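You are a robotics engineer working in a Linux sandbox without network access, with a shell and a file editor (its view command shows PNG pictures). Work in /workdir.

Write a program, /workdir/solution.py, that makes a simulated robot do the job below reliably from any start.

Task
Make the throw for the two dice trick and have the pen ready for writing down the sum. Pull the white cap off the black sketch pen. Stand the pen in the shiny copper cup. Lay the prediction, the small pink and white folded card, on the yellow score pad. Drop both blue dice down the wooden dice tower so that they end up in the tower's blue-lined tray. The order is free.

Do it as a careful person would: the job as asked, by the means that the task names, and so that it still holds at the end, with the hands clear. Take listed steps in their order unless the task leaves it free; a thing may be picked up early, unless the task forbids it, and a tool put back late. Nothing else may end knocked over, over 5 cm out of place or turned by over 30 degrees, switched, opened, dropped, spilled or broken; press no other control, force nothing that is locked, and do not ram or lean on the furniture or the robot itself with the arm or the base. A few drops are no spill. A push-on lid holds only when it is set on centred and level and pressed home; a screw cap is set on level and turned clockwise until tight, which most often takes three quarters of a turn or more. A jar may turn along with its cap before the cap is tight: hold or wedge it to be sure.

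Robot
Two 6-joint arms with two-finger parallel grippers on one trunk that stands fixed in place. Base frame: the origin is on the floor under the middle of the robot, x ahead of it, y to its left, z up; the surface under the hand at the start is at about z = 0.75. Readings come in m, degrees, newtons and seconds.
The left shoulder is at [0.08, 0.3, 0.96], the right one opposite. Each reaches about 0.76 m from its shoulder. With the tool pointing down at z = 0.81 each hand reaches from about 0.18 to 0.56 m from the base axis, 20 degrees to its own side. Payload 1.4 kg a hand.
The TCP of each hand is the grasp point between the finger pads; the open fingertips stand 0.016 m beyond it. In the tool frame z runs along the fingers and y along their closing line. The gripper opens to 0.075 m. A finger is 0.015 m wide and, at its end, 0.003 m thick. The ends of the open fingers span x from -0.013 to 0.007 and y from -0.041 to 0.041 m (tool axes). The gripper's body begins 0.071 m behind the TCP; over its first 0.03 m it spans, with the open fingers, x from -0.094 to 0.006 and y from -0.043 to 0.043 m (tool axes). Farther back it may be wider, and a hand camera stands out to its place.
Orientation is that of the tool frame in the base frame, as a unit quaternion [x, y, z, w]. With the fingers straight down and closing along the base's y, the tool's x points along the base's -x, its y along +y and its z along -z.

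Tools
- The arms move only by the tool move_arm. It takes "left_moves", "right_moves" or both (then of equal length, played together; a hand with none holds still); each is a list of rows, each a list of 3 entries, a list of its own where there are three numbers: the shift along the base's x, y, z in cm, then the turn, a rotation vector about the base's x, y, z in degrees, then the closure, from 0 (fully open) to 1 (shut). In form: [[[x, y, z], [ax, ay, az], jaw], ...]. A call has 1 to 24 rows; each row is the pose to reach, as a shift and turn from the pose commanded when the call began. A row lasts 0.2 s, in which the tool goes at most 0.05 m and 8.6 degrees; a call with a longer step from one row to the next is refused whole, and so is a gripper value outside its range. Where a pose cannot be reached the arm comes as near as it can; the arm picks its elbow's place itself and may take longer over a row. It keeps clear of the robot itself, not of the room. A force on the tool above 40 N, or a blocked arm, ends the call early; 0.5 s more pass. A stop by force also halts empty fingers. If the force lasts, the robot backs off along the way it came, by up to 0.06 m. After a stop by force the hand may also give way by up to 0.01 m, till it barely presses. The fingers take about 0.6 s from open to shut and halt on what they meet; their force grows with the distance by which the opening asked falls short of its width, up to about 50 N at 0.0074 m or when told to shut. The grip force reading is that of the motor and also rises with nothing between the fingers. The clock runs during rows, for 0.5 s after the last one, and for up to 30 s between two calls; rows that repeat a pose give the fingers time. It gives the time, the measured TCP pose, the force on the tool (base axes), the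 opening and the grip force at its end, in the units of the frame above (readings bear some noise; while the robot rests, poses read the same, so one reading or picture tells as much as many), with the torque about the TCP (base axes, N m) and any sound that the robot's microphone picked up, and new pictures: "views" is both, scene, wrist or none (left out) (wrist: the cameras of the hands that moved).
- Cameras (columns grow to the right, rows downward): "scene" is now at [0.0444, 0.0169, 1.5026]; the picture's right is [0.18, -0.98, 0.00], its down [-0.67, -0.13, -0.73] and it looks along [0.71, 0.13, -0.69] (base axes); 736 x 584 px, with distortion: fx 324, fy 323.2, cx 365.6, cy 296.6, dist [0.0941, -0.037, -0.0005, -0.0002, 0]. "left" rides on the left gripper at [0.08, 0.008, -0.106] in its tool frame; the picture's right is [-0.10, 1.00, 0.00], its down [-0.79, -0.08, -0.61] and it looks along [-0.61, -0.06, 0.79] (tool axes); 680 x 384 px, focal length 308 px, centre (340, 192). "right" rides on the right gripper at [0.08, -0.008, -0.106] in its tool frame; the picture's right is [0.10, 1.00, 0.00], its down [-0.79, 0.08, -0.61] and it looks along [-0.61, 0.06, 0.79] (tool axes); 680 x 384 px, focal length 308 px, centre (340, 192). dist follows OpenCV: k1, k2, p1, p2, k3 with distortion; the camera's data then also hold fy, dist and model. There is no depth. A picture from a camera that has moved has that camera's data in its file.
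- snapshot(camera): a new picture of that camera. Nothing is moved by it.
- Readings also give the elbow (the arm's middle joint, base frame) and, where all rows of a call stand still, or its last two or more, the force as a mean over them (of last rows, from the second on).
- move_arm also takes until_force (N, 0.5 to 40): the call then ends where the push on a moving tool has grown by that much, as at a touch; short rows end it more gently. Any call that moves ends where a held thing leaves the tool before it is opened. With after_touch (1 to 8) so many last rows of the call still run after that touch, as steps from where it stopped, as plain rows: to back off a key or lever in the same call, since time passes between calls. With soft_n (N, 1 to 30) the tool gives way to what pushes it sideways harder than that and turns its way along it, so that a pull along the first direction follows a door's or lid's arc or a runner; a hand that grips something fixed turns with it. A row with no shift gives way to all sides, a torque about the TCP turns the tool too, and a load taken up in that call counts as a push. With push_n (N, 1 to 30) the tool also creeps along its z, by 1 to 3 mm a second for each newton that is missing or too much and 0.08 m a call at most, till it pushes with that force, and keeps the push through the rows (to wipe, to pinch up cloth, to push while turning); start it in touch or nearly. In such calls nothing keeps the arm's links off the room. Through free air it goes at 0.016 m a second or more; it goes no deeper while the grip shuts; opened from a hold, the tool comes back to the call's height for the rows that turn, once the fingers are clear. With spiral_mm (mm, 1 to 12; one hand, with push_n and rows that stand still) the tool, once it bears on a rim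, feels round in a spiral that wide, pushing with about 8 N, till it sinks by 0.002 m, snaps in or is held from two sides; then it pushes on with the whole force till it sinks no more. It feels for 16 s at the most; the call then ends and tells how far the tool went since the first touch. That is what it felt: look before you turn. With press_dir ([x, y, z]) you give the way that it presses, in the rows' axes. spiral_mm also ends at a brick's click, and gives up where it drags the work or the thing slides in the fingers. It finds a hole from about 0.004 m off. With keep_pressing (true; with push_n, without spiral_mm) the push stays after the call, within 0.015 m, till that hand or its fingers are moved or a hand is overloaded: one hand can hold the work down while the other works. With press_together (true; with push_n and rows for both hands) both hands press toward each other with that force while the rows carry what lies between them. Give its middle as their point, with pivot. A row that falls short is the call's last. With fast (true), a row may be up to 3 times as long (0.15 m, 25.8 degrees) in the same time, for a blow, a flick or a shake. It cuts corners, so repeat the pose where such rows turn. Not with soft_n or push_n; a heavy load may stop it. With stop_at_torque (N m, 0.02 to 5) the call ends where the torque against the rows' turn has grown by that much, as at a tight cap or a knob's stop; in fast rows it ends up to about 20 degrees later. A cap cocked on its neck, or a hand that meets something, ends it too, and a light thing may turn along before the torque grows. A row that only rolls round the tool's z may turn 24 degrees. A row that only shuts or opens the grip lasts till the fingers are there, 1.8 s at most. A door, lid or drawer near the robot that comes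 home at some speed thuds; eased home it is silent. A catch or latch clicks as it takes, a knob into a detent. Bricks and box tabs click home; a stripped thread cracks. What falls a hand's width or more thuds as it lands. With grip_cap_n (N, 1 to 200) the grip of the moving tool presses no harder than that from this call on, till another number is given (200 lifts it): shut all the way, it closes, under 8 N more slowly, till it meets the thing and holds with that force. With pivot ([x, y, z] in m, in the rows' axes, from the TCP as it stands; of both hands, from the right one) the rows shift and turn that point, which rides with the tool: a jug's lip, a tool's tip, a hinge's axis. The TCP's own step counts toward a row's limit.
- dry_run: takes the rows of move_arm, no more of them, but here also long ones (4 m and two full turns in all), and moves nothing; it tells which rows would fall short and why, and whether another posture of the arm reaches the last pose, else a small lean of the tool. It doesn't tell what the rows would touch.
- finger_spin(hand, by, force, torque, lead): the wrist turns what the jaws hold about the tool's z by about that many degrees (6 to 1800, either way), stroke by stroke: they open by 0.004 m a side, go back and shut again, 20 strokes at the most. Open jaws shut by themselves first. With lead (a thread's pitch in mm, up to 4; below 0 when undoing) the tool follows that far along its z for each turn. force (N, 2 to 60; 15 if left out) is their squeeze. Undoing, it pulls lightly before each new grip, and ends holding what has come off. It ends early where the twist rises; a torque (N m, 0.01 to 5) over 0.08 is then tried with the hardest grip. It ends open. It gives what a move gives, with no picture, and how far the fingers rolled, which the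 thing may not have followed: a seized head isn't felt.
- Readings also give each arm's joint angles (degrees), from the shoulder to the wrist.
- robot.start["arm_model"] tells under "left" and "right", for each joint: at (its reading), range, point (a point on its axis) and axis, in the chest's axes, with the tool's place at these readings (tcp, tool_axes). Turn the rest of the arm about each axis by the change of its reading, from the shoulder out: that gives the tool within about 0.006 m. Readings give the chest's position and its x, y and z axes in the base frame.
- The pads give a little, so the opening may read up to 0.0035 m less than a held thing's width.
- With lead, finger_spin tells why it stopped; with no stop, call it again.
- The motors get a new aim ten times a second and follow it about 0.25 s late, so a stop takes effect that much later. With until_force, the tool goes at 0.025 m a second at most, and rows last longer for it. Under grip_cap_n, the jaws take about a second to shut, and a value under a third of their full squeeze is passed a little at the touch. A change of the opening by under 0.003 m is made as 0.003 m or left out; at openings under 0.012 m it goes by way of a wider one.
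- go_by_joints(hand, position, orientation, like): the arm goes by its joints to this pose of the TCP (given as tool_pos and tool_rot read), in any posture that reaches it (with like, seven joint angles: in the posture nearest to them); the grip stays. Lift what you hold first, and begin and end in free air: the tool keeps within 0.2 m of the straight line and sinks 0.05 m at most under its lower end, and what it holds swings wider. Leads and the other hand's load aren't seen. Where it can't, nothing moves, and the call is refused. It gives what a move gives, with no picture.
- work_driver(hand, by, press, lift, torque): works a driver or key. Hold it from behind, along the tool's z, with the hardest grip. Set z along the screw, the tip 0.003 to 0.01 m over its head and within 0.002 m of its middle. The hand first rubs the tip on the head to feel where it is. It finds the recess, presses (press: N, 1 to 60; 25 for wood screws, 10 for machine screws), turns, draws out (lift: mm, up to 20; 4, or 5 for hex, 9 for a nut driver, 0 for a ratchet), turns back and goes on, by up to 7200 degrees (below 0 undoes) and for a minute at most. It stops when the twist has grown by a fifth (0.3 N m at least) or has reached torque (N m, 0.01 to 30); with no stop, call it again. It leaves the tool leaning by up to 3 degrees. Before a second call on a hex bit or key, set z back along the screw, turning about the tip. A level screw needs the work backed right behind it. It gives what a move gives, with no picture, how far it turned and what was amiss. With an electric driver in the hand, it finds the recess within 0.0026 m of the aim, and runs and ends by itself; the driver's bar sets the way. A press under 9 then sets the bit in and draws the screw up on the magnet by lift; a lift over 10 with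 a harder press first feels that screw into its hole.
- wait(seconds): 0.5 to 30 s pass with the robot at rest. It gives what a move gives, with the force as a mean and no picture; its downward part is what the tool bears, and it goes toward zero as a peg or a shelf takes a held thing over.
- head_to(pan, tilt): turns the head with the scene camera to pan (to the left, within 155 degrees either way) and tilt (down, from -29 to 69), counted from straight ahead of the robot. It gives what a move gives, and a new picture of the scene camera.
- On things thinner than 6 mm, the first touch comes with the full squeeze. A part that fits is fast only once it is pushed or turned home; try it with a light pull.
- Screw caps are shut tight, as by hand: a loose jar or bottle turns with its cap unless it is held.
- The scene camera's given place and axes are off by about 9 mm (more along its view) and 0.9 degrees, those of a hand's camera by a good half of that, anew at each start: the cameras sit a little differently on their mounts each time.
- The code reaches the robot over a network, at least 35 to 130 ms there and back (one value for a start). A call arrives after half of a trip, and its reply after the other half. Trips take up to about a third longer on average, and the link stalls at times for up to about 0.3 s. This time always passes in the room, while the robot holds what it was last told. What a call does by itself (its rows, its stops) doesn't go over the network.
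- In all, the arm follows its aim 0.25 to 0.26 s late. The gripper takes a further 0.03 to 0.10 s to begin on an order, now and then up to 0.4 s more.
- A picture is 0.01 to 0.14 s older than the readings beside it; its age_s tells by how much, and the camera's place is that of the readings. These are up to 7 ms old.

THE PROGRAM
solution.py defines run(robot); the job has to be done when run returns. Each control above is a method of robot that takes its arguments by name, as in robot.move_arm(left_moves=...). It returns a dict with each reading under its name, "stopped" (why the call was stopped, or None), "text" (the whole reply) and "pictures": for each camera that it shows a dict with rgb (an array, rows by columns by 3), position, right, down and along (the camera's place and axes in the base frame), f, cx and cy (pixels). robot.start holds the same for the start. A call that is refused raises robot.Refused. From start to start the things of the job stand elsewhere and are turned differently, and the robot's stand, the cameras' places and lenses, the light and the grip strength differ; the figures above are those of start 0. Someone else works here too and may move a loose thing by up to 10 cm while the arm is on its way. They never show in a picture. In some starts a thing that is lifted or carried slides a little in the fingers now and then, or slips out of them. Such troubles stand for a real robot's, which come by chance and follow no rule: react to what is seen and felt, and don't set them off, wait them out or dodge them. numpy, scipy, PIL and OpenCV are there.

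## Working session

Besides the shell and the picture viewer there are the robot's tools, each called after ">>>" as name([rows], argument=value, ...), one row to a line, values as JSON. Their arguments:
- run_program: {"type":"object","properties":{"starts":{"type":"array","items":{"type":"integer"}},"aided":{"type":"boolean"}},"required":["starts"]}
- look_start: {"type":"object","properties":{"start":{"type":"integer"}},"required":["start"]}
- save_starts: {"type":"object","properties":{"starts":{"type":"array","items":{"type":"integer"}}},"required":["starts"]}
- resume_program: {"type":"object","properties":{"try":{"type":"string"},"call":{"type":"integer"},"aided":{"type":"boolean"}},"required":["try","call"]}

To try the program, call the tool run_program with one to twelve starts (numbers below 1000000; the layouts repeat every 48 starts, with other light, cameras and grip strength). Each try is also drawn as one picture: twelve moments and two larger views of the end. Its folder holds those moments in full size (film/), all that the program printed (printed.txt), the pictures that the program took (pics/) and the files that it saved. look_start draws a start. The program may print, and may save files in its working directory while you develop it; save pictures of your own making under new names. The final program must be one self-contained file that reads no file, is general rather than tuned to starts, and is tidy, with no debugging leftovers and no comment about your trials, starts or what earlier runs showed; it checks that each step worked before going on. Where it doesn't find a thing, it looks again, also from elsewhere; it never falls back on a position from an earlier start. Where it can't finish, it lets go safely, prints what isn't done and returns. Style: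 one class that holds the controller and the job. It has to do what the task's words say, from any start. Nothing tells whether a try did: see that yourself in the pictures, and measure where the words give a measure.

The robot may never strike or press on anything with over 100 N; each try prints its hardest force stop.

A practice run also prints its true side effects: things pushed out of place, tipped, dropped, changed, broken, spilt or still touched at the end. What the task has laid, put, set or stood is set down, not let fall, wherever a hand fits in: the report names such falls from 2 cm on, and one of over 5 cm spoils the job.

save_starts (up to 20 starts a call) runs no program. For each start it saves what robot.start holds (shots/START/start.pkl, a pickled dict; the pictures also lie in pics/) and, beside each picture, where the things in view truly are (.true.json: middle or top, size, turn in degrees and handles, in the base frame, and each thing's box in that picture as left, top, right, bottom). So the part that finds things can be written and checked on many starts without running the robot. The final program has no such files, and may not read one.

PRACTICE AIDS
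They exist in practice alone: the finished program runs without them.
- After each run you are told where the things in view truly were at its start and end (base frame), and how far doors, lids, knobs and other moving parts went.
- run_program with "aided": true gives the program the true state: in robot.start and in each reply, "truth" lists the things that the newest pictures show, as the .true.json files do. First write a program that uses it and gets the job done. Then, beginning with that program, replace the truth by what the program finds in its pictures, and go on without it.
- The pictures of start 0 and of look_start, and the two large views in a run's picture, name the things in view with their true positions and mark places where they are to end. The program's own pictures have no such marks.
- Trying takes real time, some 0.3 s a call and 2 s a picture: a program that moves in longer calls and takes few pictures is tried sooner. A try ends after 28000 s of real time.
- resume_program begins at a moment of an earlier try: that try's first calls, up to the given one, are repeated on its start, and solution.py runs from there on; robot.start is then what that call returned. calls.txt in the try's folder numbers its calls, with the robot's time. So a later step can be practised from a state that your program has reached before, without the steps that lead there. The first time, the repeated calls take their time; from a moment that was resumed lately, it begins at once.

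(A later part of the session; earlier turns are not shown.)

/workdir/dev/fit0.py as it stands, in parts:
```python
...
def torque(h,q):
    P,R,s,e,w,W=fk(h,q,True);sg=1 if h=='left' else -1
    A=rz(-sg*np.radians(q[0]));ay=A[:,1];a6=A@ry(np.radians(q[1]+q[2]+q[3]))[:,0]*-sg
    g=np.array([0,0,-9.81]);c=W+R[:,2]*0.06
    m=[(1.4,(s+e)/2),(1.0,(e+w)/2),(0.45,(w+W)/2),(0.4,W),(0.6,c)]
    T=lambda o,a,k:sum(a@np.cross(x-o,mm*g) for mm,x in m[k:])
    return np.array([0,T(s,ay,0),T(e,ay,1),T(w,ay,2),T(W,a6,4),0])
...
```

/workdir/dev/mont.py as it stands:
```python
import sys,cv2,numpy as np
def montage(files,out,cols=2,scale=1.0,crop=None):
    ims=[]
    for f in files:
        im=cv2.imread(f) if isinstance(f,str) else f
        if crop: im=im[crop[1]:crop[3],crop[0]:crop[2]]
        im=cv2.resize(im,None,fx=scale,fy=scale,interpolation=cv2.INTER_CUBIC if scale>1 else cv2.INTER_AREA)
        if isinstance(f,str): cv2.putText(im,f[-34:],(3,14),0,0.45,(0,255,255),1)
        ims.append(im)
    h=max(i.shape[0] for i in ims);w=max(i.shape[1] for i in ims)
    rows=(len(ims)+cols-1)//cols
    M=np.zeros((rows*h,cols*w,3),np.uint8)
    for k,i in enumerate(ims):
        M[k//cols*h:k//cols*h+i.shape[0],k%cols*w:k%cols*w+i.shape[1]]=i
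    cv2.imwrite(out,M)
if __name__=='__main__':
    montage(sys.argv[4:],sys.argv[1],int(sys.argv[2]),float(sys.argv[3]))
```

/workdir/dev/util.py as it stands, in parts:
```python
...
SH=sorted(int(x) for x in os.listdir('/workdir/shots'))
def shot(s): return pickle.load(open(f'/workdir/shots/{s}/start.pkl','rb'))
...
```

View /workdir/view/a.png

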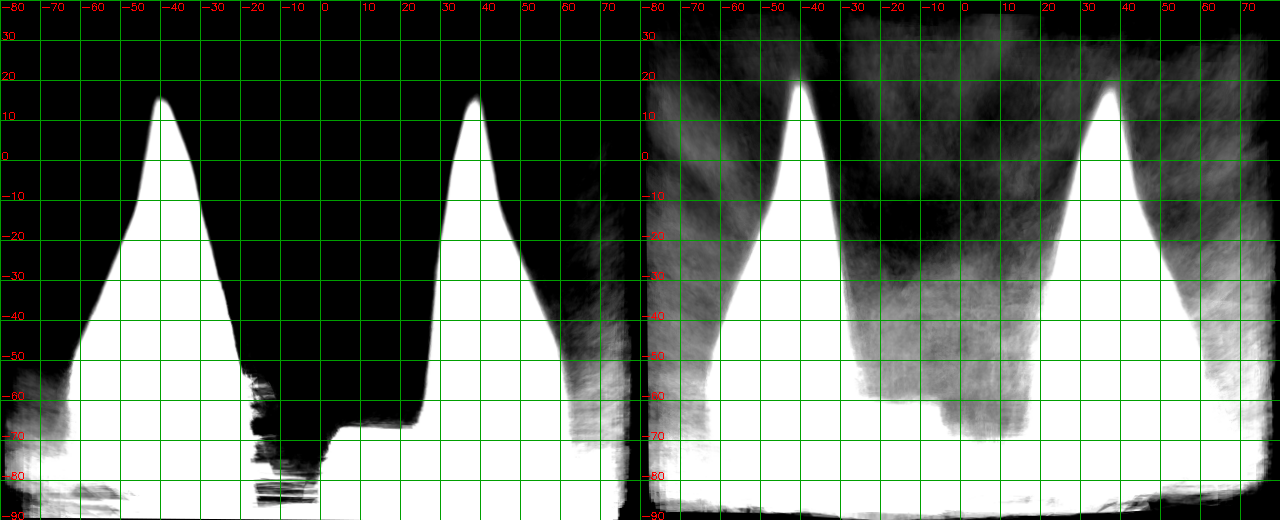

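```bash
mkdir -p /workdir/src; cd /workdir/src; cat > a_head.py <<'E'
"""Two dice trick: dice down the tower, card on the pad, pen uncapped and stood in the cup.

The arms and cameras are only roughly calibrated, so every hand picture is matched against the
head camera's picture of the mottled table top. That refines a model of the joint and mount errors,
and all things and poses are then handled in one true frame (metres, degrees).
"""
from itertools import product

import cv2
import numpy as np
from scipy.optimize import least_squares
from scipy.spatial.transform import Rotation

HANDS = ("left", "right")
SIDE = {"left": 1, "right": -1}
TABLE = 0.75
UP = np.array([0.0, 0.0, 1.0])

# The arm: six joints, from the shoulder to the wrist.
UPPER_ARM, FOREARM, WRIST, ELBOW_BEND = 0.264, 0.2522, 0.074, 13.76
WRIST_TO_TCP = np.array([0.044, 0.0, 0.1663])
JOINT_LOW = np.array([-140.0, -84.0, 23.0, -85.0, 6.0, -114.0])
JOINT_HIGH = np.array([140.0, 114.0, 168.0, 85.0, 174.0, 114.0])
JOINT_FRICTION = np.array([0.15, 0.6, 0.4, 0.25, 0.28, 0.28])
JOINT_PLAY = np.array([0.15, 0.12, 0.15, 0.25, 0.25, 0.3])
PARKED = np.array([-70.0, 4.0, 104.0, 66.0, 90.0, 0.0])
FULL_OPENING = 0.075

# Expected size of the calibration errors. Head: turn and shift of its camera. Each arm: joint
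# zeros, sag under torque, play under gravity, turn and shift of its camera.
HEAD_ERROR = [0.6, 0.6, 0.6, 0.005, 0.005, 0.010]
ARM_ERROR = [0.8, 0.8, 0.8, 2.0, 2.0, 3.5, 0.05, 0.08, 0.3, 0.3, 0.15, 0.15,
             0.35, 0.35, 0.35, 0.0035, 0.0035, 0.0035]
ERROR_SIZE = np.array(HEAD_ERROR + ARM_ERROR + ARM_ERROR)
ERROR_PART = {"scene": slice(0, 6), "left": slice(6, 24), "right": slice(24, 42)}

# The map of the table top.
MAP_CORNER, MAP_CELL, MAP_SHAPE = np.array([0.16, -0.72]), 0.002, (420, 720)
E
cat > b_geom.py <<'E'


# ---------------------------------------------------------------------------- geometry

def rot_x(degrees):
    c, s = np.cos(np.radians(degrees)), np.sin(np.radians(degrees))
    return np.array([[1, 0, 0], [0, c, -s], [0, s, c]])


def rot_y(degrees):
    c, s = np.cos(np.radians(degrees)), np.sin(np.radians(degrees))
    return np.array([[c, 0, s], [0, 1, 0], [-s, 0, c]])


def rot_z(degrees):
    c, s = np.cos(np.radians(degrees)), np.sin(np.radians(degrees))
    return np.array([[c, -s, 0], [s, c, 0], [0, 0, 1]])


def rot_vector(vector):
    return cv2.Rodrigues(np.radians(vector))[0]


def turn_between(before, after):
    """Rotation vector, in degrees about the base's axes, from one orientation to another."""
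    return Rotation.from_matrix(after @ before.T).as_rotvec(degrees=True)


def wrap(degrees, period=360.0):
    return (degrees + period / 2) % period - period / 2


def heading_of(vector):
    return np.degrees(np.arctan2(vector[1], vector[0]))


def length(vector):
    return float(np.linalg.norm(vector))


def tool_axes(heading, tilt=0.0, roll=0.0):
    """Fingers tilted from straight down toward a heading; unrolled, they close level."""
    return rot_z(heading) @ rot_y(180.0 - tilt) @ rot_z(roll)


def arm_base(hand):
    return np.array([0.06, 0.3 * SIDE[hand], 0.96])


def range_from(hand, point):
    return length((point[:2] - arm_base(hand)[:2]))


def bearing_from(hand, point):
    return heading_of(point[:2] - arm_base(hand)[:2])


def arm_chain(hand, joints):
    """Shoulder, elbow, the two wrist joints, the axis of the second, the TCP and the tool's axes."""
    side = SIDE[hand]
    swing = rot_z(-side * joints[0])
    shoulder = arm_base(hand) + 0.02 * swing[:, 0]
    elbow = shoulder + UPPER_ARM * swing @ rot_y(joints[1])[:, 2]
    pitch_joint = elbow + FOREARM * swing @ rot_y(joints[1] + joints[2] - ELBOW_BEND)[:, 2]
    pitched = swing @ rot_y(joints[1] + joints[2] + joints[3])
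    yaw_joint = pitch_joint + WRIST * pitched[:, 2]
    axes = pitched @ rot_x(-side * (joints[4] - 90.0)) @ rot_z(-side * joints[5])
    return shoulder, elbow, pitch_joint, yaw_joint, -pitched[:, 0], yaw_joint + axes @ WRIST_TO_TCP, axes


def forward(hand, joints):
    return arm_chain(hand, joints)[-2:]


def inverse(hand, position, axes):
    """The joint angles for a pose of the TCP, or None where it is out of reach."""
    side = SIDE[hand]
    wrist = position - axes @ WRIST_TO_TCP - arm_base(hand)
    swing = heading_of(wrist)
    local = rot_z(-swing) @ axes
    pitch = np.degrees(np.arctan2(local[0, 2], local[2, 2])) % 360
    yaw = -np.degrees(np.arcsin(np.clip(local[1, 2], -1, 1)))
    roll = heading_of((rot_y(pitch) @ rot_x(yaw)).T @ local[:, 0])
    out = np.hypot(wrist[0], wrist[1]) - 0.02 - WRIST * np.sin(np.radians(pitch))
    up = wrist[2] - WRIST * np.cos(np.radians(pitch))
    cosine = (out ** 2 + up ** 2 - UPPER_ARM ** 2 - FOREARM ** 2) / (2 * UPPER_ARM * FOREARM)
    if abs(cosine) > 1:
        return None
    bend = np.arccos(cosine)
    lift = np.degrees(np.arctan2(out, up) - np.arctan2(FOREARM * np.sin(bend), UPPER_ARM + FOREARM * cosine))
    elbow = np.degrees(bend) + ELBOW_BEND
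    return np.array([-side * swing, lift, elbow, pitch - lift - elbow, 90.0 - side * yaw, -side * roll])


def gravity_torques(hand, joints):
    """Rough torque of the arm's weight on the shoulder, the elbow and the first two wrist joints."""
    shoulder, elbow, pitch_joint, yaw_joint, yaw_axis, _, axes = arm_chain(hand, joints)
    centres = np.array([(shoulder + elbow) / 2, (elbow + pitch_joint) / 2, (pitch_joint + yaw_joint) / 2,
                        yaw_joint, yaw_joint + 0.06 * axes[:, 2]])
    weights = np.array([14.0, 10.0, 4.5, 4.0, 6.0])
    pitch_axis = rot_z(-SIDE[hand] * joints[0])[:, 1]
    hinges = ((shoulder, pitch_axis, 0), (elbow, pitch_axis, 1), (pitch_joint, pitch_axis, 2),
              (yaw_joint, SIDE[hand] * yaw_axis, 4))
    levers = [(weights[first:] @ (centres[first:] - point), axis) for point, axis, first in hinges]
    return np.array([lever[0] * axis[1] - lever[1] * axis[0] for lever, axis in levers])


def joint_errors(errors, torques):
    """How far the joints truly stand from their readings."""
    offsets = errors[:6].copy()
    offsets[1:5] += (errors[6:10] + [0.04, 0.06, 0.15, 0.15]) * torques
    offsets[3:5] += (errors[10:12] + 0.1) * np.tanh(torques[2:] / 0.05)
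    return offsets


def box(low, high):
    return np.array(list(product(*zip(low, high))), float)


def ring(radius, height, count=20):
    angles = np.linspace(0, 2 * np.pi, count, endpoint=False)
    return np.stack([radius * np.cos(angles), radius * np.sin(angles), np.full(count, height)], axis=1)


def finger_solids(opening):
    """Convex pieces of the fingers and the gripper's body, in the tool frame."""
    tip = [(6, 0, 15.5), (6, 3, 15.5), (-4, 0, 15), (-4, 3, 15)]
    waist = [(6, 0, -10), (6, 7.3, -10), (-29.5, 0, -10)]
    root = [(6, 23.5, -50), (6, 25, -70), (6, 0, -70), (-70, 0, -50), (-94, 0, -60), (-94, 25, -60)]
    solids = [(np.array(piece) / 1000 + [0, opening / 2, 0]) * [1, side, 1]
              for side in (1, -1) for piece in (tip + waist, waist + root)]
    return solids + [box((-0.094, -0.05, -0.09), (0.006, 0.05, -0.064))]


def hand_spheres(opening, mount):
    """Spheres (x, y, z, radius) that cover the hand and its camera, in the tool frame."""
    finger = np.array([(5, 1.5, 14, 2), (-7, 1.5, 13, 3), (2, 3, 0, 4), (0, 5, -15, 6), (-2, 9, -32, 9),
                       (-5, 13, -55, 12), (-17, 3, 0, 4), (-28, 4, -15, 6), (-42, 7, -34, 9),
                       (-62, 10, -52, 11), (-84, 13, -65, 12), (-35, 13, -58, 13)]) / 1000
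    finger = finger + [0, opening / 2, 0, 0]
    rail = [(x, y, -0.078, 0.016) for x in (-0.008, -0.044, -0.08) for y in (-0.03, 0.0, 0.03)]
    motors = [(-0.044, 0, -0.11, 0.032), (-0.044, 0, -0.165, 0.034), (-0.08, 0, -0.10, 0.018)]
    stalk = [(x, 0, -0.116, 0.008) for x in (0.0, 0.025, 0.05, 0.07)]
    camera = mount[0] + box((-0.011, -0.011, -0.023), (0.011, 0.011, -0.001)) @ mount[1]
    return np.vstack([finger, finger * [1, -1, 1, 1], rail, motors, stalk, np.c_[camera, np.full(8, 0.002)]])


def arm_spheres(hand, joints, on_hand):
    """Spheres that cover the arm from the elbow on, in the base frame; those on the hand come first."""
    _, elbow, pitch_joint, yaw_joint, yaw_axis, position, axes = arm_chain(hand, joints)
    links = [(*(yaw_joint + 0.055 * yaw_axis), 0.04), (*pitch_joint, 0.045), (*elbow, 0.055)]
    links += [(*(elbow + share * (pitch_joint - elbow)), 0.042) for share in (0.25, 0.5, 0.75)]
    return np.vstack([np.c_[on_hand[:, :3] @ axes.T + position, on_hand[:, 3]], links])


def solid_distance(solid, points):
    """Distance of points from an upright solid: centre, heading, half sizes and corner radius."""
    centre, heading, half, radius = solid
    beyond = np.abs((points - centre) @ rot_z(heading)) - half
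    flat = np.linalg.norm(np.maximum(beyond[:, :2], 0), axis=1) + np.minimum(beyond[:, :2].max(axis=1), 0) - radius
    return np.hypot(np.maximum(flat, 0), np.maximum(beyond[:, 2], 0)) + np.minimum(np.maximum(flat, beyond[:, 2]), 0)
E
cat > c_vision.py <<'E'


# ---------------------------------------------------------------------------- pictures

def ramp(values, low, high):
    return np.clip((values - low) / (high - low), 0, 1)


def make_view(picture, zoom=1.0):
    """A picture without lens distortion, split into log colour ratios and brightness."""
    lens = np.array([[picture["f"], 0, picture["cx"]], [0, picture.get("fy", picture["f"]), picture["cy"]], [0, 0, 1]])
    rgb = np.asarray(picture["rgb"], np.float32)
    zoomed = np.diag([zoom, zoom, 1.0]) @ lens
    if zoom != 1.0 or "dist" in picture:
        size = (int(rgb.shape[1] * zoom), int(rgb.shape[0] * zoom))
        maps = cv2.initUndistortRectifyMap(lens, np.array(picture.get("dist", [0.0] * 5), float), None, zoomed,
                                           size, cv2.CV_32FC1)
        rgb = cv2.remap(rgb, *maps, cv2.INTER_LINEAR)
    smooth = cv2.GaussianBlur(rgb, (0, 0), 0.9) + 4
    return {"lens": zoomed, "red": np.log(smooth[..., 0] / smooth[..., 1]),
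            "warm": np.log(smooth[..., 1] / smooth[..., 2]), "light": smooth[..., 1],
            "valid": np.ones(rgb.shape[:2], np.float32), "at": np.array(picture["position"], float),
            "axes": np.array([picture["right"], picture["down"], picture["along"]], float)}


def project(view, points):
    seen = (points - view["at"]) @ view["axes"].T @ view["lens"].T
    return seen[..., :2] / np.maximum(seen[..., 2:], 0.005)


def sight_lines(view, pixels):
    """Directions, in the camera's own axes, through pixels."""
    return np.c_[pixels, np.ones(len(pixels))] @ np.linalg.inv(view["lens"]).T


def onto_level(at, directions, height):
    return at + directions * (height - at[2]) / np.minimum(directions[:, 2:], -1e-3)


def pixel_on_level(view, pixel, height):
    return onto_level(view["at"], sight_lines(view, np.array([pixel], float)) @ view["axes"], height)[0]


def map_points(cells, height=TABLE):
    return np.c_[MAP_CORNER + MAP_CELL * np.asarray(cells, float), np.full(len(cells), height)]


def map_cells(points):
    cells = np.rint((np.atleast_2d(points)[:, :2] - MAP_CORNER) / MAP_CELL).astype(int)
    return tuple(np.clip(cells, 0, np.array(MAP_SHAPE) - 1).T)


def to_map(view, image, height=TABLE):
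    """An image laid flat on a level plane: rows run along x, columns along y."""
    plane = np.array([[0, MAP_CELL, MAP_CORNER[0]], [MAP_CELL, 0, MAP_CORNER[1]], [0, 0, height]])
    plane[:, 2] -= view["at"]
    warp = view["lens"] @ view["axes"] @ plane
    flat = cv2.warpPerspective(image, warp, MAP_SHAPE[::-1], flags=cv2.INTER_LINEAR | cv2.WARP_INVERSE_MAP)
    rows, columns = np.ogrid[:MAP_SHAPE[0], :MAP_SHAPE[1]]
    return flat * (warp[2, 0] * columns + warp[2, 1] * rows + warp[2, 2] > 0.02)


def paint(image, view, solids, value, margin=0):
    """Draws the outlines of convex solids, filled, into an image."""
    for solid in solids:
        hull = cv2.convexHull(np.clip(project(view, solid), -4000, 4000).astype(np.int32))
        cv2.fillConvexPoly(image, hull, value)
        if margin:
            cv2.polylines(image, [hull], True, value, 2 * margin)
    return image


def bare_table(view):
    red, warm = view["red"], view["warm"]
    bare = (red > 0.24) & (red + warm < 1.3) & (warm > -0.3) & (warm < 0.05 + 0.45 * red)
    return bare.astype(np.float32) * view["valid"]


def table_pattern(view, farthest=2.0):
    """The table top's mottling on the map, with even contrast, and where it is known."""
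    known = to_map(view, cv2.erode(bare_table(view), np.ones((9, 9)))) > 0.99
    rows, columns = np.ogrid[:MAP_SHAPE[0], :MAP_SHAPE[1]]
    below = (view["at"][:2] - MAP_CORNER) / MAP_CELL
    known = (known & (np.hypot(rows - below[0], columns - below[1]) * MAP_CELL < farthest)).astype(np.float32)
    red = to_map(view, view["red"]).astype(np.float32)

    def local_mean(image, size):
        return cv2.GaussianBlur(image * known, (0, 0), size) / (cv2.GaussianBlur(known, (0, 0), size) + 1e-3)

    detail = local_mean(red, 1.2) - local_mean(red, 4.5)
    return np.clip(detail / (local_mean(np.abs(detail), 8) + 0.003), -2.5, 2.5) * known, known


def match_patches(seen, reference, reach, most=70, half=14):
    """Map cells of patches of one table pattern, and where they lie in another."""
    (pattern, known), (target, target_known) = seen, reference
    size, border = 2 * half + 1, half + reach
    usable = (cv2.blur(known, (size, size)) > 0.7) & (cv2.blur(target_known, (size, size)) > 0.5)
    target = np.pad(target, border)
    cells = np.argwhere(usable[half:-half:6, half:-half:6]) * 6 + half
    sources, found = [], []
    for row, column in cells[np.random.default_rng(0).permutation(len(cells))[:most]]:
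        fit = cv2.matchTemplate(target[row:row + 2 * border + 1, column:column + 2 * border + 1],
                                pattern[row - half:row + half + 1, column - half:column + half + 1],
                                cv2.TM_CCOEFF_NORMED)
        i, j = np.unravel_index(fit.argmax(), fit.shape)
        if fit[i, j] > 0.4 and 0 < min(i, j) and max(i, j) < 2 * reach:
            peak = [(a - c) / (2 * min(a - 2 * b + c, -1e-6)) for a, b, c in (fit[i - 1:i + 2, j], fit[i, j - 1:j + 2])]
            sources.append((row, column))
            found.append((row + i - reach + peak[0], column + j - reach + peak[1]))
    return np.array(sources, float), np.array(found, float)


def agreeing_matches(sources, found, tolerance):
    """Only the matches that one view of a plane explains."""
    if len(sources) < 10:
        return [], []
    _, agree = cv2.findHomography(sources, found, cv2.RANSAC, tolerance)
    agree = np.zeros(len(sources), bool) if agree is None else agree.ravel() > 0
    if agree.sum() < max(10, 0.3 * len(sources)):
        return [], []
    return map_points(sources[agree]), map_points(found[agree])


def climb(score, start, steps, rounds=4):
    """Pattern search for a high score; returns the score and its place."""
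    best, steps = np.array(start, float), np.array(steps, float)
    top = score(best)
    moves = np.vstack([np.eye(len(best)), -np.eye(len(best))])
    for _ in range(rounds):
        for _ in range(12):
            before = top
            for move in moves:
                trial = best + move * steps
                value = score(trial)
                if value > top:
                    top, best = value, trial
            if top == before:
                break
        steps = steps / 2
    return top, best


def sample(image, pixels):
    pixels = np.asarray(pixels, np.float32).reshape(-1, 1, 2)
    return cv2.remap(image, pixels, None, cv2.INTER_LINEAR, borderMode=cv2.BORDER_REPLICATE).ravel()


def camera_shift(red, lens, mount):
    """How far a hand's camera sits from its given place, from the outline of the open fingers."""
    corners = np.array([(6, 21.3, -45), (6, 7.3, -10), (6, 5.4, 0), (6, 3.4, 12), (6, 1.5, 15.5), (2, 0, 15.3),
                        (-4, 0, 14), (-15, 0, 4), (-29, 0, -9.5)]) / 1000 + [0, FULL_OPENING / 2, 0]
    stations = np.linspace(0, len(corners) - 1, 57)
    outline = np.stack([np.interp(stations, np.arange(len(corners)), corners[:, k]) for k in range(3)], axis=1)

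    def contrast(shift, gap):
        total = 0.0
        for side in (1, -1):
            edge = project({"at": mount[0] + shift, "axes": mount[1], "lens": lens}, outline * [1, side, 1])
            along = np.gradient(edge, axis=0)
            outward = side * gap * along[:, ::-1] * [-1, 1] / np.linalg.norm(along, axis=1, keepdims=True)
            total += np.clip(sample(red, edge + outward) - sample(red, edge - outward), -0.1, 0.35).mean()
        return total / 2

    grid = np.array(list(product(np.arange(-4, 5) * 0.0025, repeat=3)))
    _, shift = climb(lambda s: contrast(s, 4.0), max(grid, key=lambda s: contrast(s, 5.0)), [0.001] * 3, 2)
    axes = mount[1] * [[1], [1], [3]]
    quality, step = climb(lambda s: contrast(shift + s @ axes, 1.8), np.zeros(3), [0.0005] * 3, 4)
    return shift + step @ axes, quality
E
cat > ../dev/t_fing.py <<'E'
from util import *
exec(''.join(open(f'/workdir/src/{n}.py').read() for n in('a_head','b_geom','c_vision')))
import time
for h in HANDS:
    S=[];t=time.time()
    for s in SH:
        d=shot(s);v=make_view(d['pictures'][h]);P,R=forward(h,np.delete(d[h+'_joint angles'],2))
        mount=((v['at']-P)@R,v['axes']@R);sh,q=camera_shift(v['red'],v['lens'],mount);S.append([*(sh*1e3),q])
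    S=np.array(S);print(h,S.mean(0),S.std(0),abs(S).max(0),np.sort(S[:,3])[:6],(time.time()-t)/len(SH))
print({(shot(s)['pictures']['scene'].get('model'),shot(s)['pictures']['scene']['rgb'].shape,'dist' in shot(s)['pictures']['left'],shot(s)['pictures']['left']['f']) for s in SH})
for h in HANDS:
    q=np.array([20,30,80,20,70,40.]);print(inverse(h,*forward(h,q)),gravity_torques(h,q),forward(h,PARKED)[0])
from fit0 import torque
print(torque('left',q),torque('right',q))
E
cd ../dev; python3 t_fing.py
```

```text
left [-0.584  -0.2951  0.5243  0.2935] [4.5882 2.7291 5.7885 0.0255] [13.9665  8.0767 18.7357  0.3372] [0.2048 0.2094 0.2229 0.2316 0.2369 0.2404] 0.13841040730476378
right [-1.0616  0.9455  0.6353  0.2271] [4.5509 3.4605 5.8454 0.0435] [12.3324  9.8039 15.1716  0.3033] [0.1284 0.1323 0.1392 0.1442 0.1469 0.1484] 0.1312619775533676
{('radial', (584, 736, 3), False, 307.9)}
[20. 30. 80. 20. 70. 40.] [10.0003  5.8423  0.9536  0.0791] [0.1528 0.5549 0.9611]
[20. 30. 80. 20. 70. 40.] [10.0003  5.8423  0.9536  0.0791] [ 0.1528 -0.5549  0.9611]
[0.     9.8103 5.7313 0.9354 0.0776 0.    ] [0.     9.8103 5.7313 0.9354 0.0776 0.    ]
```

```bash
cd /workdir; ls; ls dev src runs | head -100; cat src/a_head.py src/b_geom.py
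```

```text
dev
pics
runs
shots
solution.py
src
start0
view
dev:
camerr.py
exp1.py
exp2.py
exp3.py
exp_base.py
featt.py
fing0.py
fit0.py
fit1.py
kin.py
mk.sh
mont.py
reach.py
reg0.py
summ.py
t_fing.py
util.py

runs:
002_start0
003_start1
004_start0
005_start0
005_start1
005_start18
005_start8

src:
a_head.py
b_geom.py
c_vision.py
"""Two dice trick: dice down the tower, card on the pad, pen uncapped and stood in the cup.

The arms and cameras are only roughly calibrated, so every hand picture is matched against the
head camera's picture of the mottled table top. That refines a model of the joint and mount errors,
and all things and poses are then handled in one true frame (metres, degrees).
"""
from itertools import product

import cv2
import numpy as np
from scipy.optimize import least_squares
from scipy.spatial.transform import Rotation

HANDS = ("left", "right")
SIDE = {"left": 1, "right": -1}
TABLE = 0.75
UP = np.array([0.0, 0.0, 1.0])

# The arm: six joints, from the shoulder to the wrist.
UPPER_ARM, FOREARM, WRIST, ELBOW_BEND = 0.264, 0.2522, 0.074, 13.76
WRIST_TO_TCP = np.array([0.044, 0.0, 0.1663])
JOINT_LOW = np.array([-140.0, -84.0, 23.0, -85.0, 6.0, -114.0])
JOINT_HIGH = np.array([140.0, 114.0, 168.0, 85.0, 174.0, 114.0])
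JOINT_FRICTION = np.array([0.15, 0.6, 0.4, 0.25, 0.28, 0.28])
JOINT_PLAY = np.array([0.15, 0.12, 0.15, 0.25, 0.25, 0.3])
PARKED = np.array([-70.0, 4.0, 104.0, 66.0, 90.0, 0.0])
FULL_OPENING = 0.075

# Expected size of the calibration errors. Head: turn and shift of its camera. Each arm: joint
# zeros, sag under torque, play under gravity, turn and shift of its camera.
HEAD_ERROR = [0.6, 0.6, 0.6, 0.005, 0.005, 0.010]
ARM_ERROR = [0.8, 0.8, 0.8, 2.0, 2.0, 3.5, 0.05, 0.08, 0.3, 0.3, 0.15, 0.15,
             0.35, 0.35, 0.35, 0.0035, 0.0035, 0.0035]
ERROR_SIZE = np.array(HEAD_ERROR + ARM_ERROR + ARM_ERROR)
ERROR_PART = {"scene": slice(0, 6), "left": slice(6, 24), "right": slice(24, 42)}

# The map of the table top.
MAP_CORNER, MAP_CELL, MAP_SHAPE = np.array([0.16, -0.72]), 0.002, (420, 720)


# ---------------------------------------------------------------------------- geometry

def rot_x(degrees):
    c, s = np.cos(np.radians(degrees)), np.sin(np.radians(degrees))
    return np.array([[1, 0, 0], [0, c, -s], [0, s, c]])


def rot_y(degrees):
    c, s = np.cos(np.radians(degrees)), np.sin(np.radians(degrees))
    return np.array([[c, 0, s], [0, 1, 0], [-s, 0, c]])


def rot_z(degrees):
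    c, s = np.cos(np.radians(degrees)), np.sin(np.radians(degrees))
    return np.array([[c, -s, 0], [s, c, 0], [0, 0, 1]])


def rot_vector(vector):
    return cv2.Rodrigues(np.radians(vector))[0]


def turn_between(before, after):
    """Rotation vector, in degrees about the base's axes, from one orientation to another."""
    return Rotation.from_matrix(after @ before.T).as_rotvec(degrees=True)


def wrap(degrees, period=360.0):
    return (degrees + period / 2) % period - period / 2


def heading_of(vector):
    return np.degrees(np.arctan2(vector[1], vector[0]))


def length(vector):
    return float(np.linalg.norm(vector))


def tool_axes(heading, tilt=0.0, roll=0.0):
    """Fingers tilted from straight down toward a heading; unrolled, they close level."""
    return rot_z(heading) @ rot_y(180.0 - tilt) @ rot_z(roll)


def arm_base(hand):
    return np.array([0.06, 0.3 * SIDE[hand], 0.96])


def range_from(hand, point):
    return length((point[:2] - arm_base(hand)[:2]))


def bearing_from(hand, point):
    return heading_of(point[:2] - arm_base(hand)[:2])


def arm_chain(hand, joints):
    """Shoulder, elbow, the two wrist joints, the axis of the second, the TCP and the tool's axes."""
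    side = SIDE[hand]
    swing = rot_z(-side * joints[0])
    shoulder = arm_base(hand) + 0.02 * swing[:, 0]
    elbow = shoulder + UPPER_ARM * swing @ rot_y(joints[1])[:, 2]
    pitch_joint = elbow + FOREARM * swing @ rot_y(joints[1] + joints[2] - ELBOW_BEND)[:, 2]
    pitched = swing @ rot_y(joints[1] + joints[2] + joints[3])
    yaw_joint = pitch_joint + WRIST * pitched[:, 2]
    axes = pitched @ rot_x(-side * (joints[4] - 90.0)) @ rot_z(-side * joints[5])
    return shoulder, elbow, pitch_joint, yaw_joint, -pitched[:, 0], yaw_joint + axes @ WRIST_TO_TCP, axes


def forward(hand, joints):
    return arm_chain(hand, joints)[-2:]


def inverse(hand, position, axes):
    """The joint angles for a pose of the TCP, or None where it is out of reach."""
    side = SIDE[hand]
    wrist = position - axes @ WRIST_TO_TCP - arm_base(hand)
    swing = heading_of(wrist)
    local = rot_z(-swing) @ axes
    pitch = np.degrees(np.arctan2(local[0, 2], local[2, 2])) % 360
    yaw = -np.degrees(np.arcsin(np.clip(local[1, 2], -1, 1)))
    roll = heading_of((rot_y(pitch) @ rot_x(yaw)).T @ local[:, 0])
    out = np.hypot(wrist[0], wrist[1]) - 0.02 - WRIST * np.sin(np.radians(pitch))
    up = wrist[2] - WRIST * np.cos(np.radians(pitch))
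    cosine = (out ** 2 + up ** 2 - UPPER_ARM ** 2 - FOREARM ** 2) / (2 * UPPER_ARM * FOREARM)
    if abs(cosine) > 1:
        return None
    bend = np.arccos(cosine)
    lift = np.degrees(np.arctan2(out, up) - np.arctan2(FOREARM * np.sin(bend), UPPER_ARM + FOREARM * cosine))
    elbow = np.degrees(bend) + ELBOW_BEND
    return np.array([-side * swing, lift, elbow, pitch - lift - elbow, 90.0 - side * yaw, -side * roll])


def gravity_torques(hand, joints):
    """Rough torque of the arm's weight on the shoulder, the elbow and the first two wrist joints."""
    shoulder, elbow, pitch_joint, yaw_joint, yaw_axis, _, axes = arm_chain(hand, joints)
    centres = np.array([(shoulder + elbow) / 2, (elbow + pitch_joint) / 2, (pitch_joint + yaw_joint) / 2,
                        yaw_joint, yaw_joint + 0.06 * axes[:, 2]])
    weights = np.array([14.0, 10.0, 4.5, 4.0, 6.0])
    pitch_axis = rot_z(-SIDE[hand] * joints[0])[:, 1]
    hinges = ((shoulder, pitch_axis, 0), (elbow, pitch_axis, 1), (pitch_joint, pitch_axis, 2),
              (yaw_joint, SIDE[hand] * yaw_axis, 4))
    levers = [(weights[first:] @ (centres[first:] - point), axis) for point, axis, first in hinges]
    return np.array([lever[0] * axis[1] - lever[1] * axis[0] for lever, axis in levers])


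def joint_errors(errors, torques):
    """How far the joints truly stand from their readings."""
    offsets = errors[:6].copy()
    offsets[1:5] += (errors[6:10] + [0.04, 0.06, 0.15, 0.15]) * torques
    offsets[3:5] += (errors[10:12] + 0.1) * np.tanh(torques[2:] / 0.05)
    return offsets


def box(low, high):
    return np.array(list(product(*zip(low, high))), float)


def ring(radius, height, count=20):
    angles = np.linspace(0, 2 * np.pi, count, endpoint=False)
    return np.stack([radius * np.cos(angles), radius * np.sin(angles), np.full(count, height)], axis=1)


def finger_solids(opening):
    """Convex pieces of the fingers and the gripper's body, in the tool frame."""
    tip = [(6, 0, 15.5), (6, 3, 15.5), (-4, 0, 15), (-4, 3, 15)]
    waist = [(6, 0, -10), (6, 7.3, -10), (-29.5, 0, -10)]
    root = [(6, 23.5, -50), (6, 25, -70), (6, 0, -70), (-70, 0, -50), (-94, 0, -60), (-94, 25, -60)]
    solids = [(np.array(piece) / 1000 + [0, opening / 2, 0]) * [1, side, 1]
              for side in (1, -1) for piece in (tip + waist, waist + root)]
    return solids + [box((-0.094, -0.05, -0.09), (0.006, 0.05, -0.064))]


def hand_spheres(opening, mount):
    """Spheres (x, y, z, radius) that cover the hand and its camera, in the tool frame."""
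    finger = np.array([(5, 1.5, 14, 2), (-7, 1.5, 13, 3), (2, 3, 0, 4), (0, 5, -15, 6), (-2, 9, -32, 9),
                       (-5, 13, -55, 12), (-17, 3, 0, 4), (-28, 4, -15, 6), (-42, 7, -34, 9),
                       (-62, 10, -52, 11), (-84, 13, -65, 12), (-35, 13, -58, 13)]) / 1000
    finger = finger + [0, opening / 2, 0, 0]
    rail = [(x, y, -0.078, 0.016) for x in (-0.008, -0.044, -0.08) for y in (-0.03, 0.0, 0.03)]
    motors = [(-0.044, 0, -0.11, 0.032), (-0.044, 0, -0.165, 0.034), (-0.08, 0, -0.10, 0.018)]
    stalk = [(x, 0, -0.116, 0.008) for x in (0.0, 0.025, 0.05, 0.07)]
    camera = mount[0] + box((-0.011, -0.011, -0.023), (0.011, 0.011, -0.001)) @ mount[1]
    return np.vstack([finger, finger * [1, -1, 1, 1], rail, motors, stalk, np.c_[camera, np.full(8, 0.002)]])


def arm_spheres(hand, joints, on_hand):
    """Spheres that cover the arm from the elbow on, in the base frame; those on the hand come first."""
    _, elbow, pitch_joint, yaw_joint, yaw_axis, position, axes = arm_chain(hand, joints)
    links = [(*(yaw_joint + 0.055 * yaw_axis), 0.04), (*pitch_joint, 0.045), (*elbow, 0.055)]
    links += [(*(elbow + share * (pitch_joint - elbow)), 0.042) for share in (0.25, 0.5, 0.75)]
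    return np.vstack([np.c_[on_hand[:, :3] @ axes.T + position, on_hand[:, 3]], links])


def solid_distance(solid, points):
    """Distance of points from an upright solid: centre, heading, half sizes and corner radius."""
    centre, heading, half, radius = solid
    beyond = np.abs((points - centre) @ rot_z(heading)) - half
    flat = np.linalg.norm(np.maximum(beyond[:, :2], 0), axis=1) + np.minimum(beyond[:, :2].max(axis=1), 0) - radius
    return np.hypot(np.maximum(flat, 0), np.maximum(beyond[:, 2], 0)) + np.minimum(np.maximum(flat, beyond[:, 2]), 0)
```

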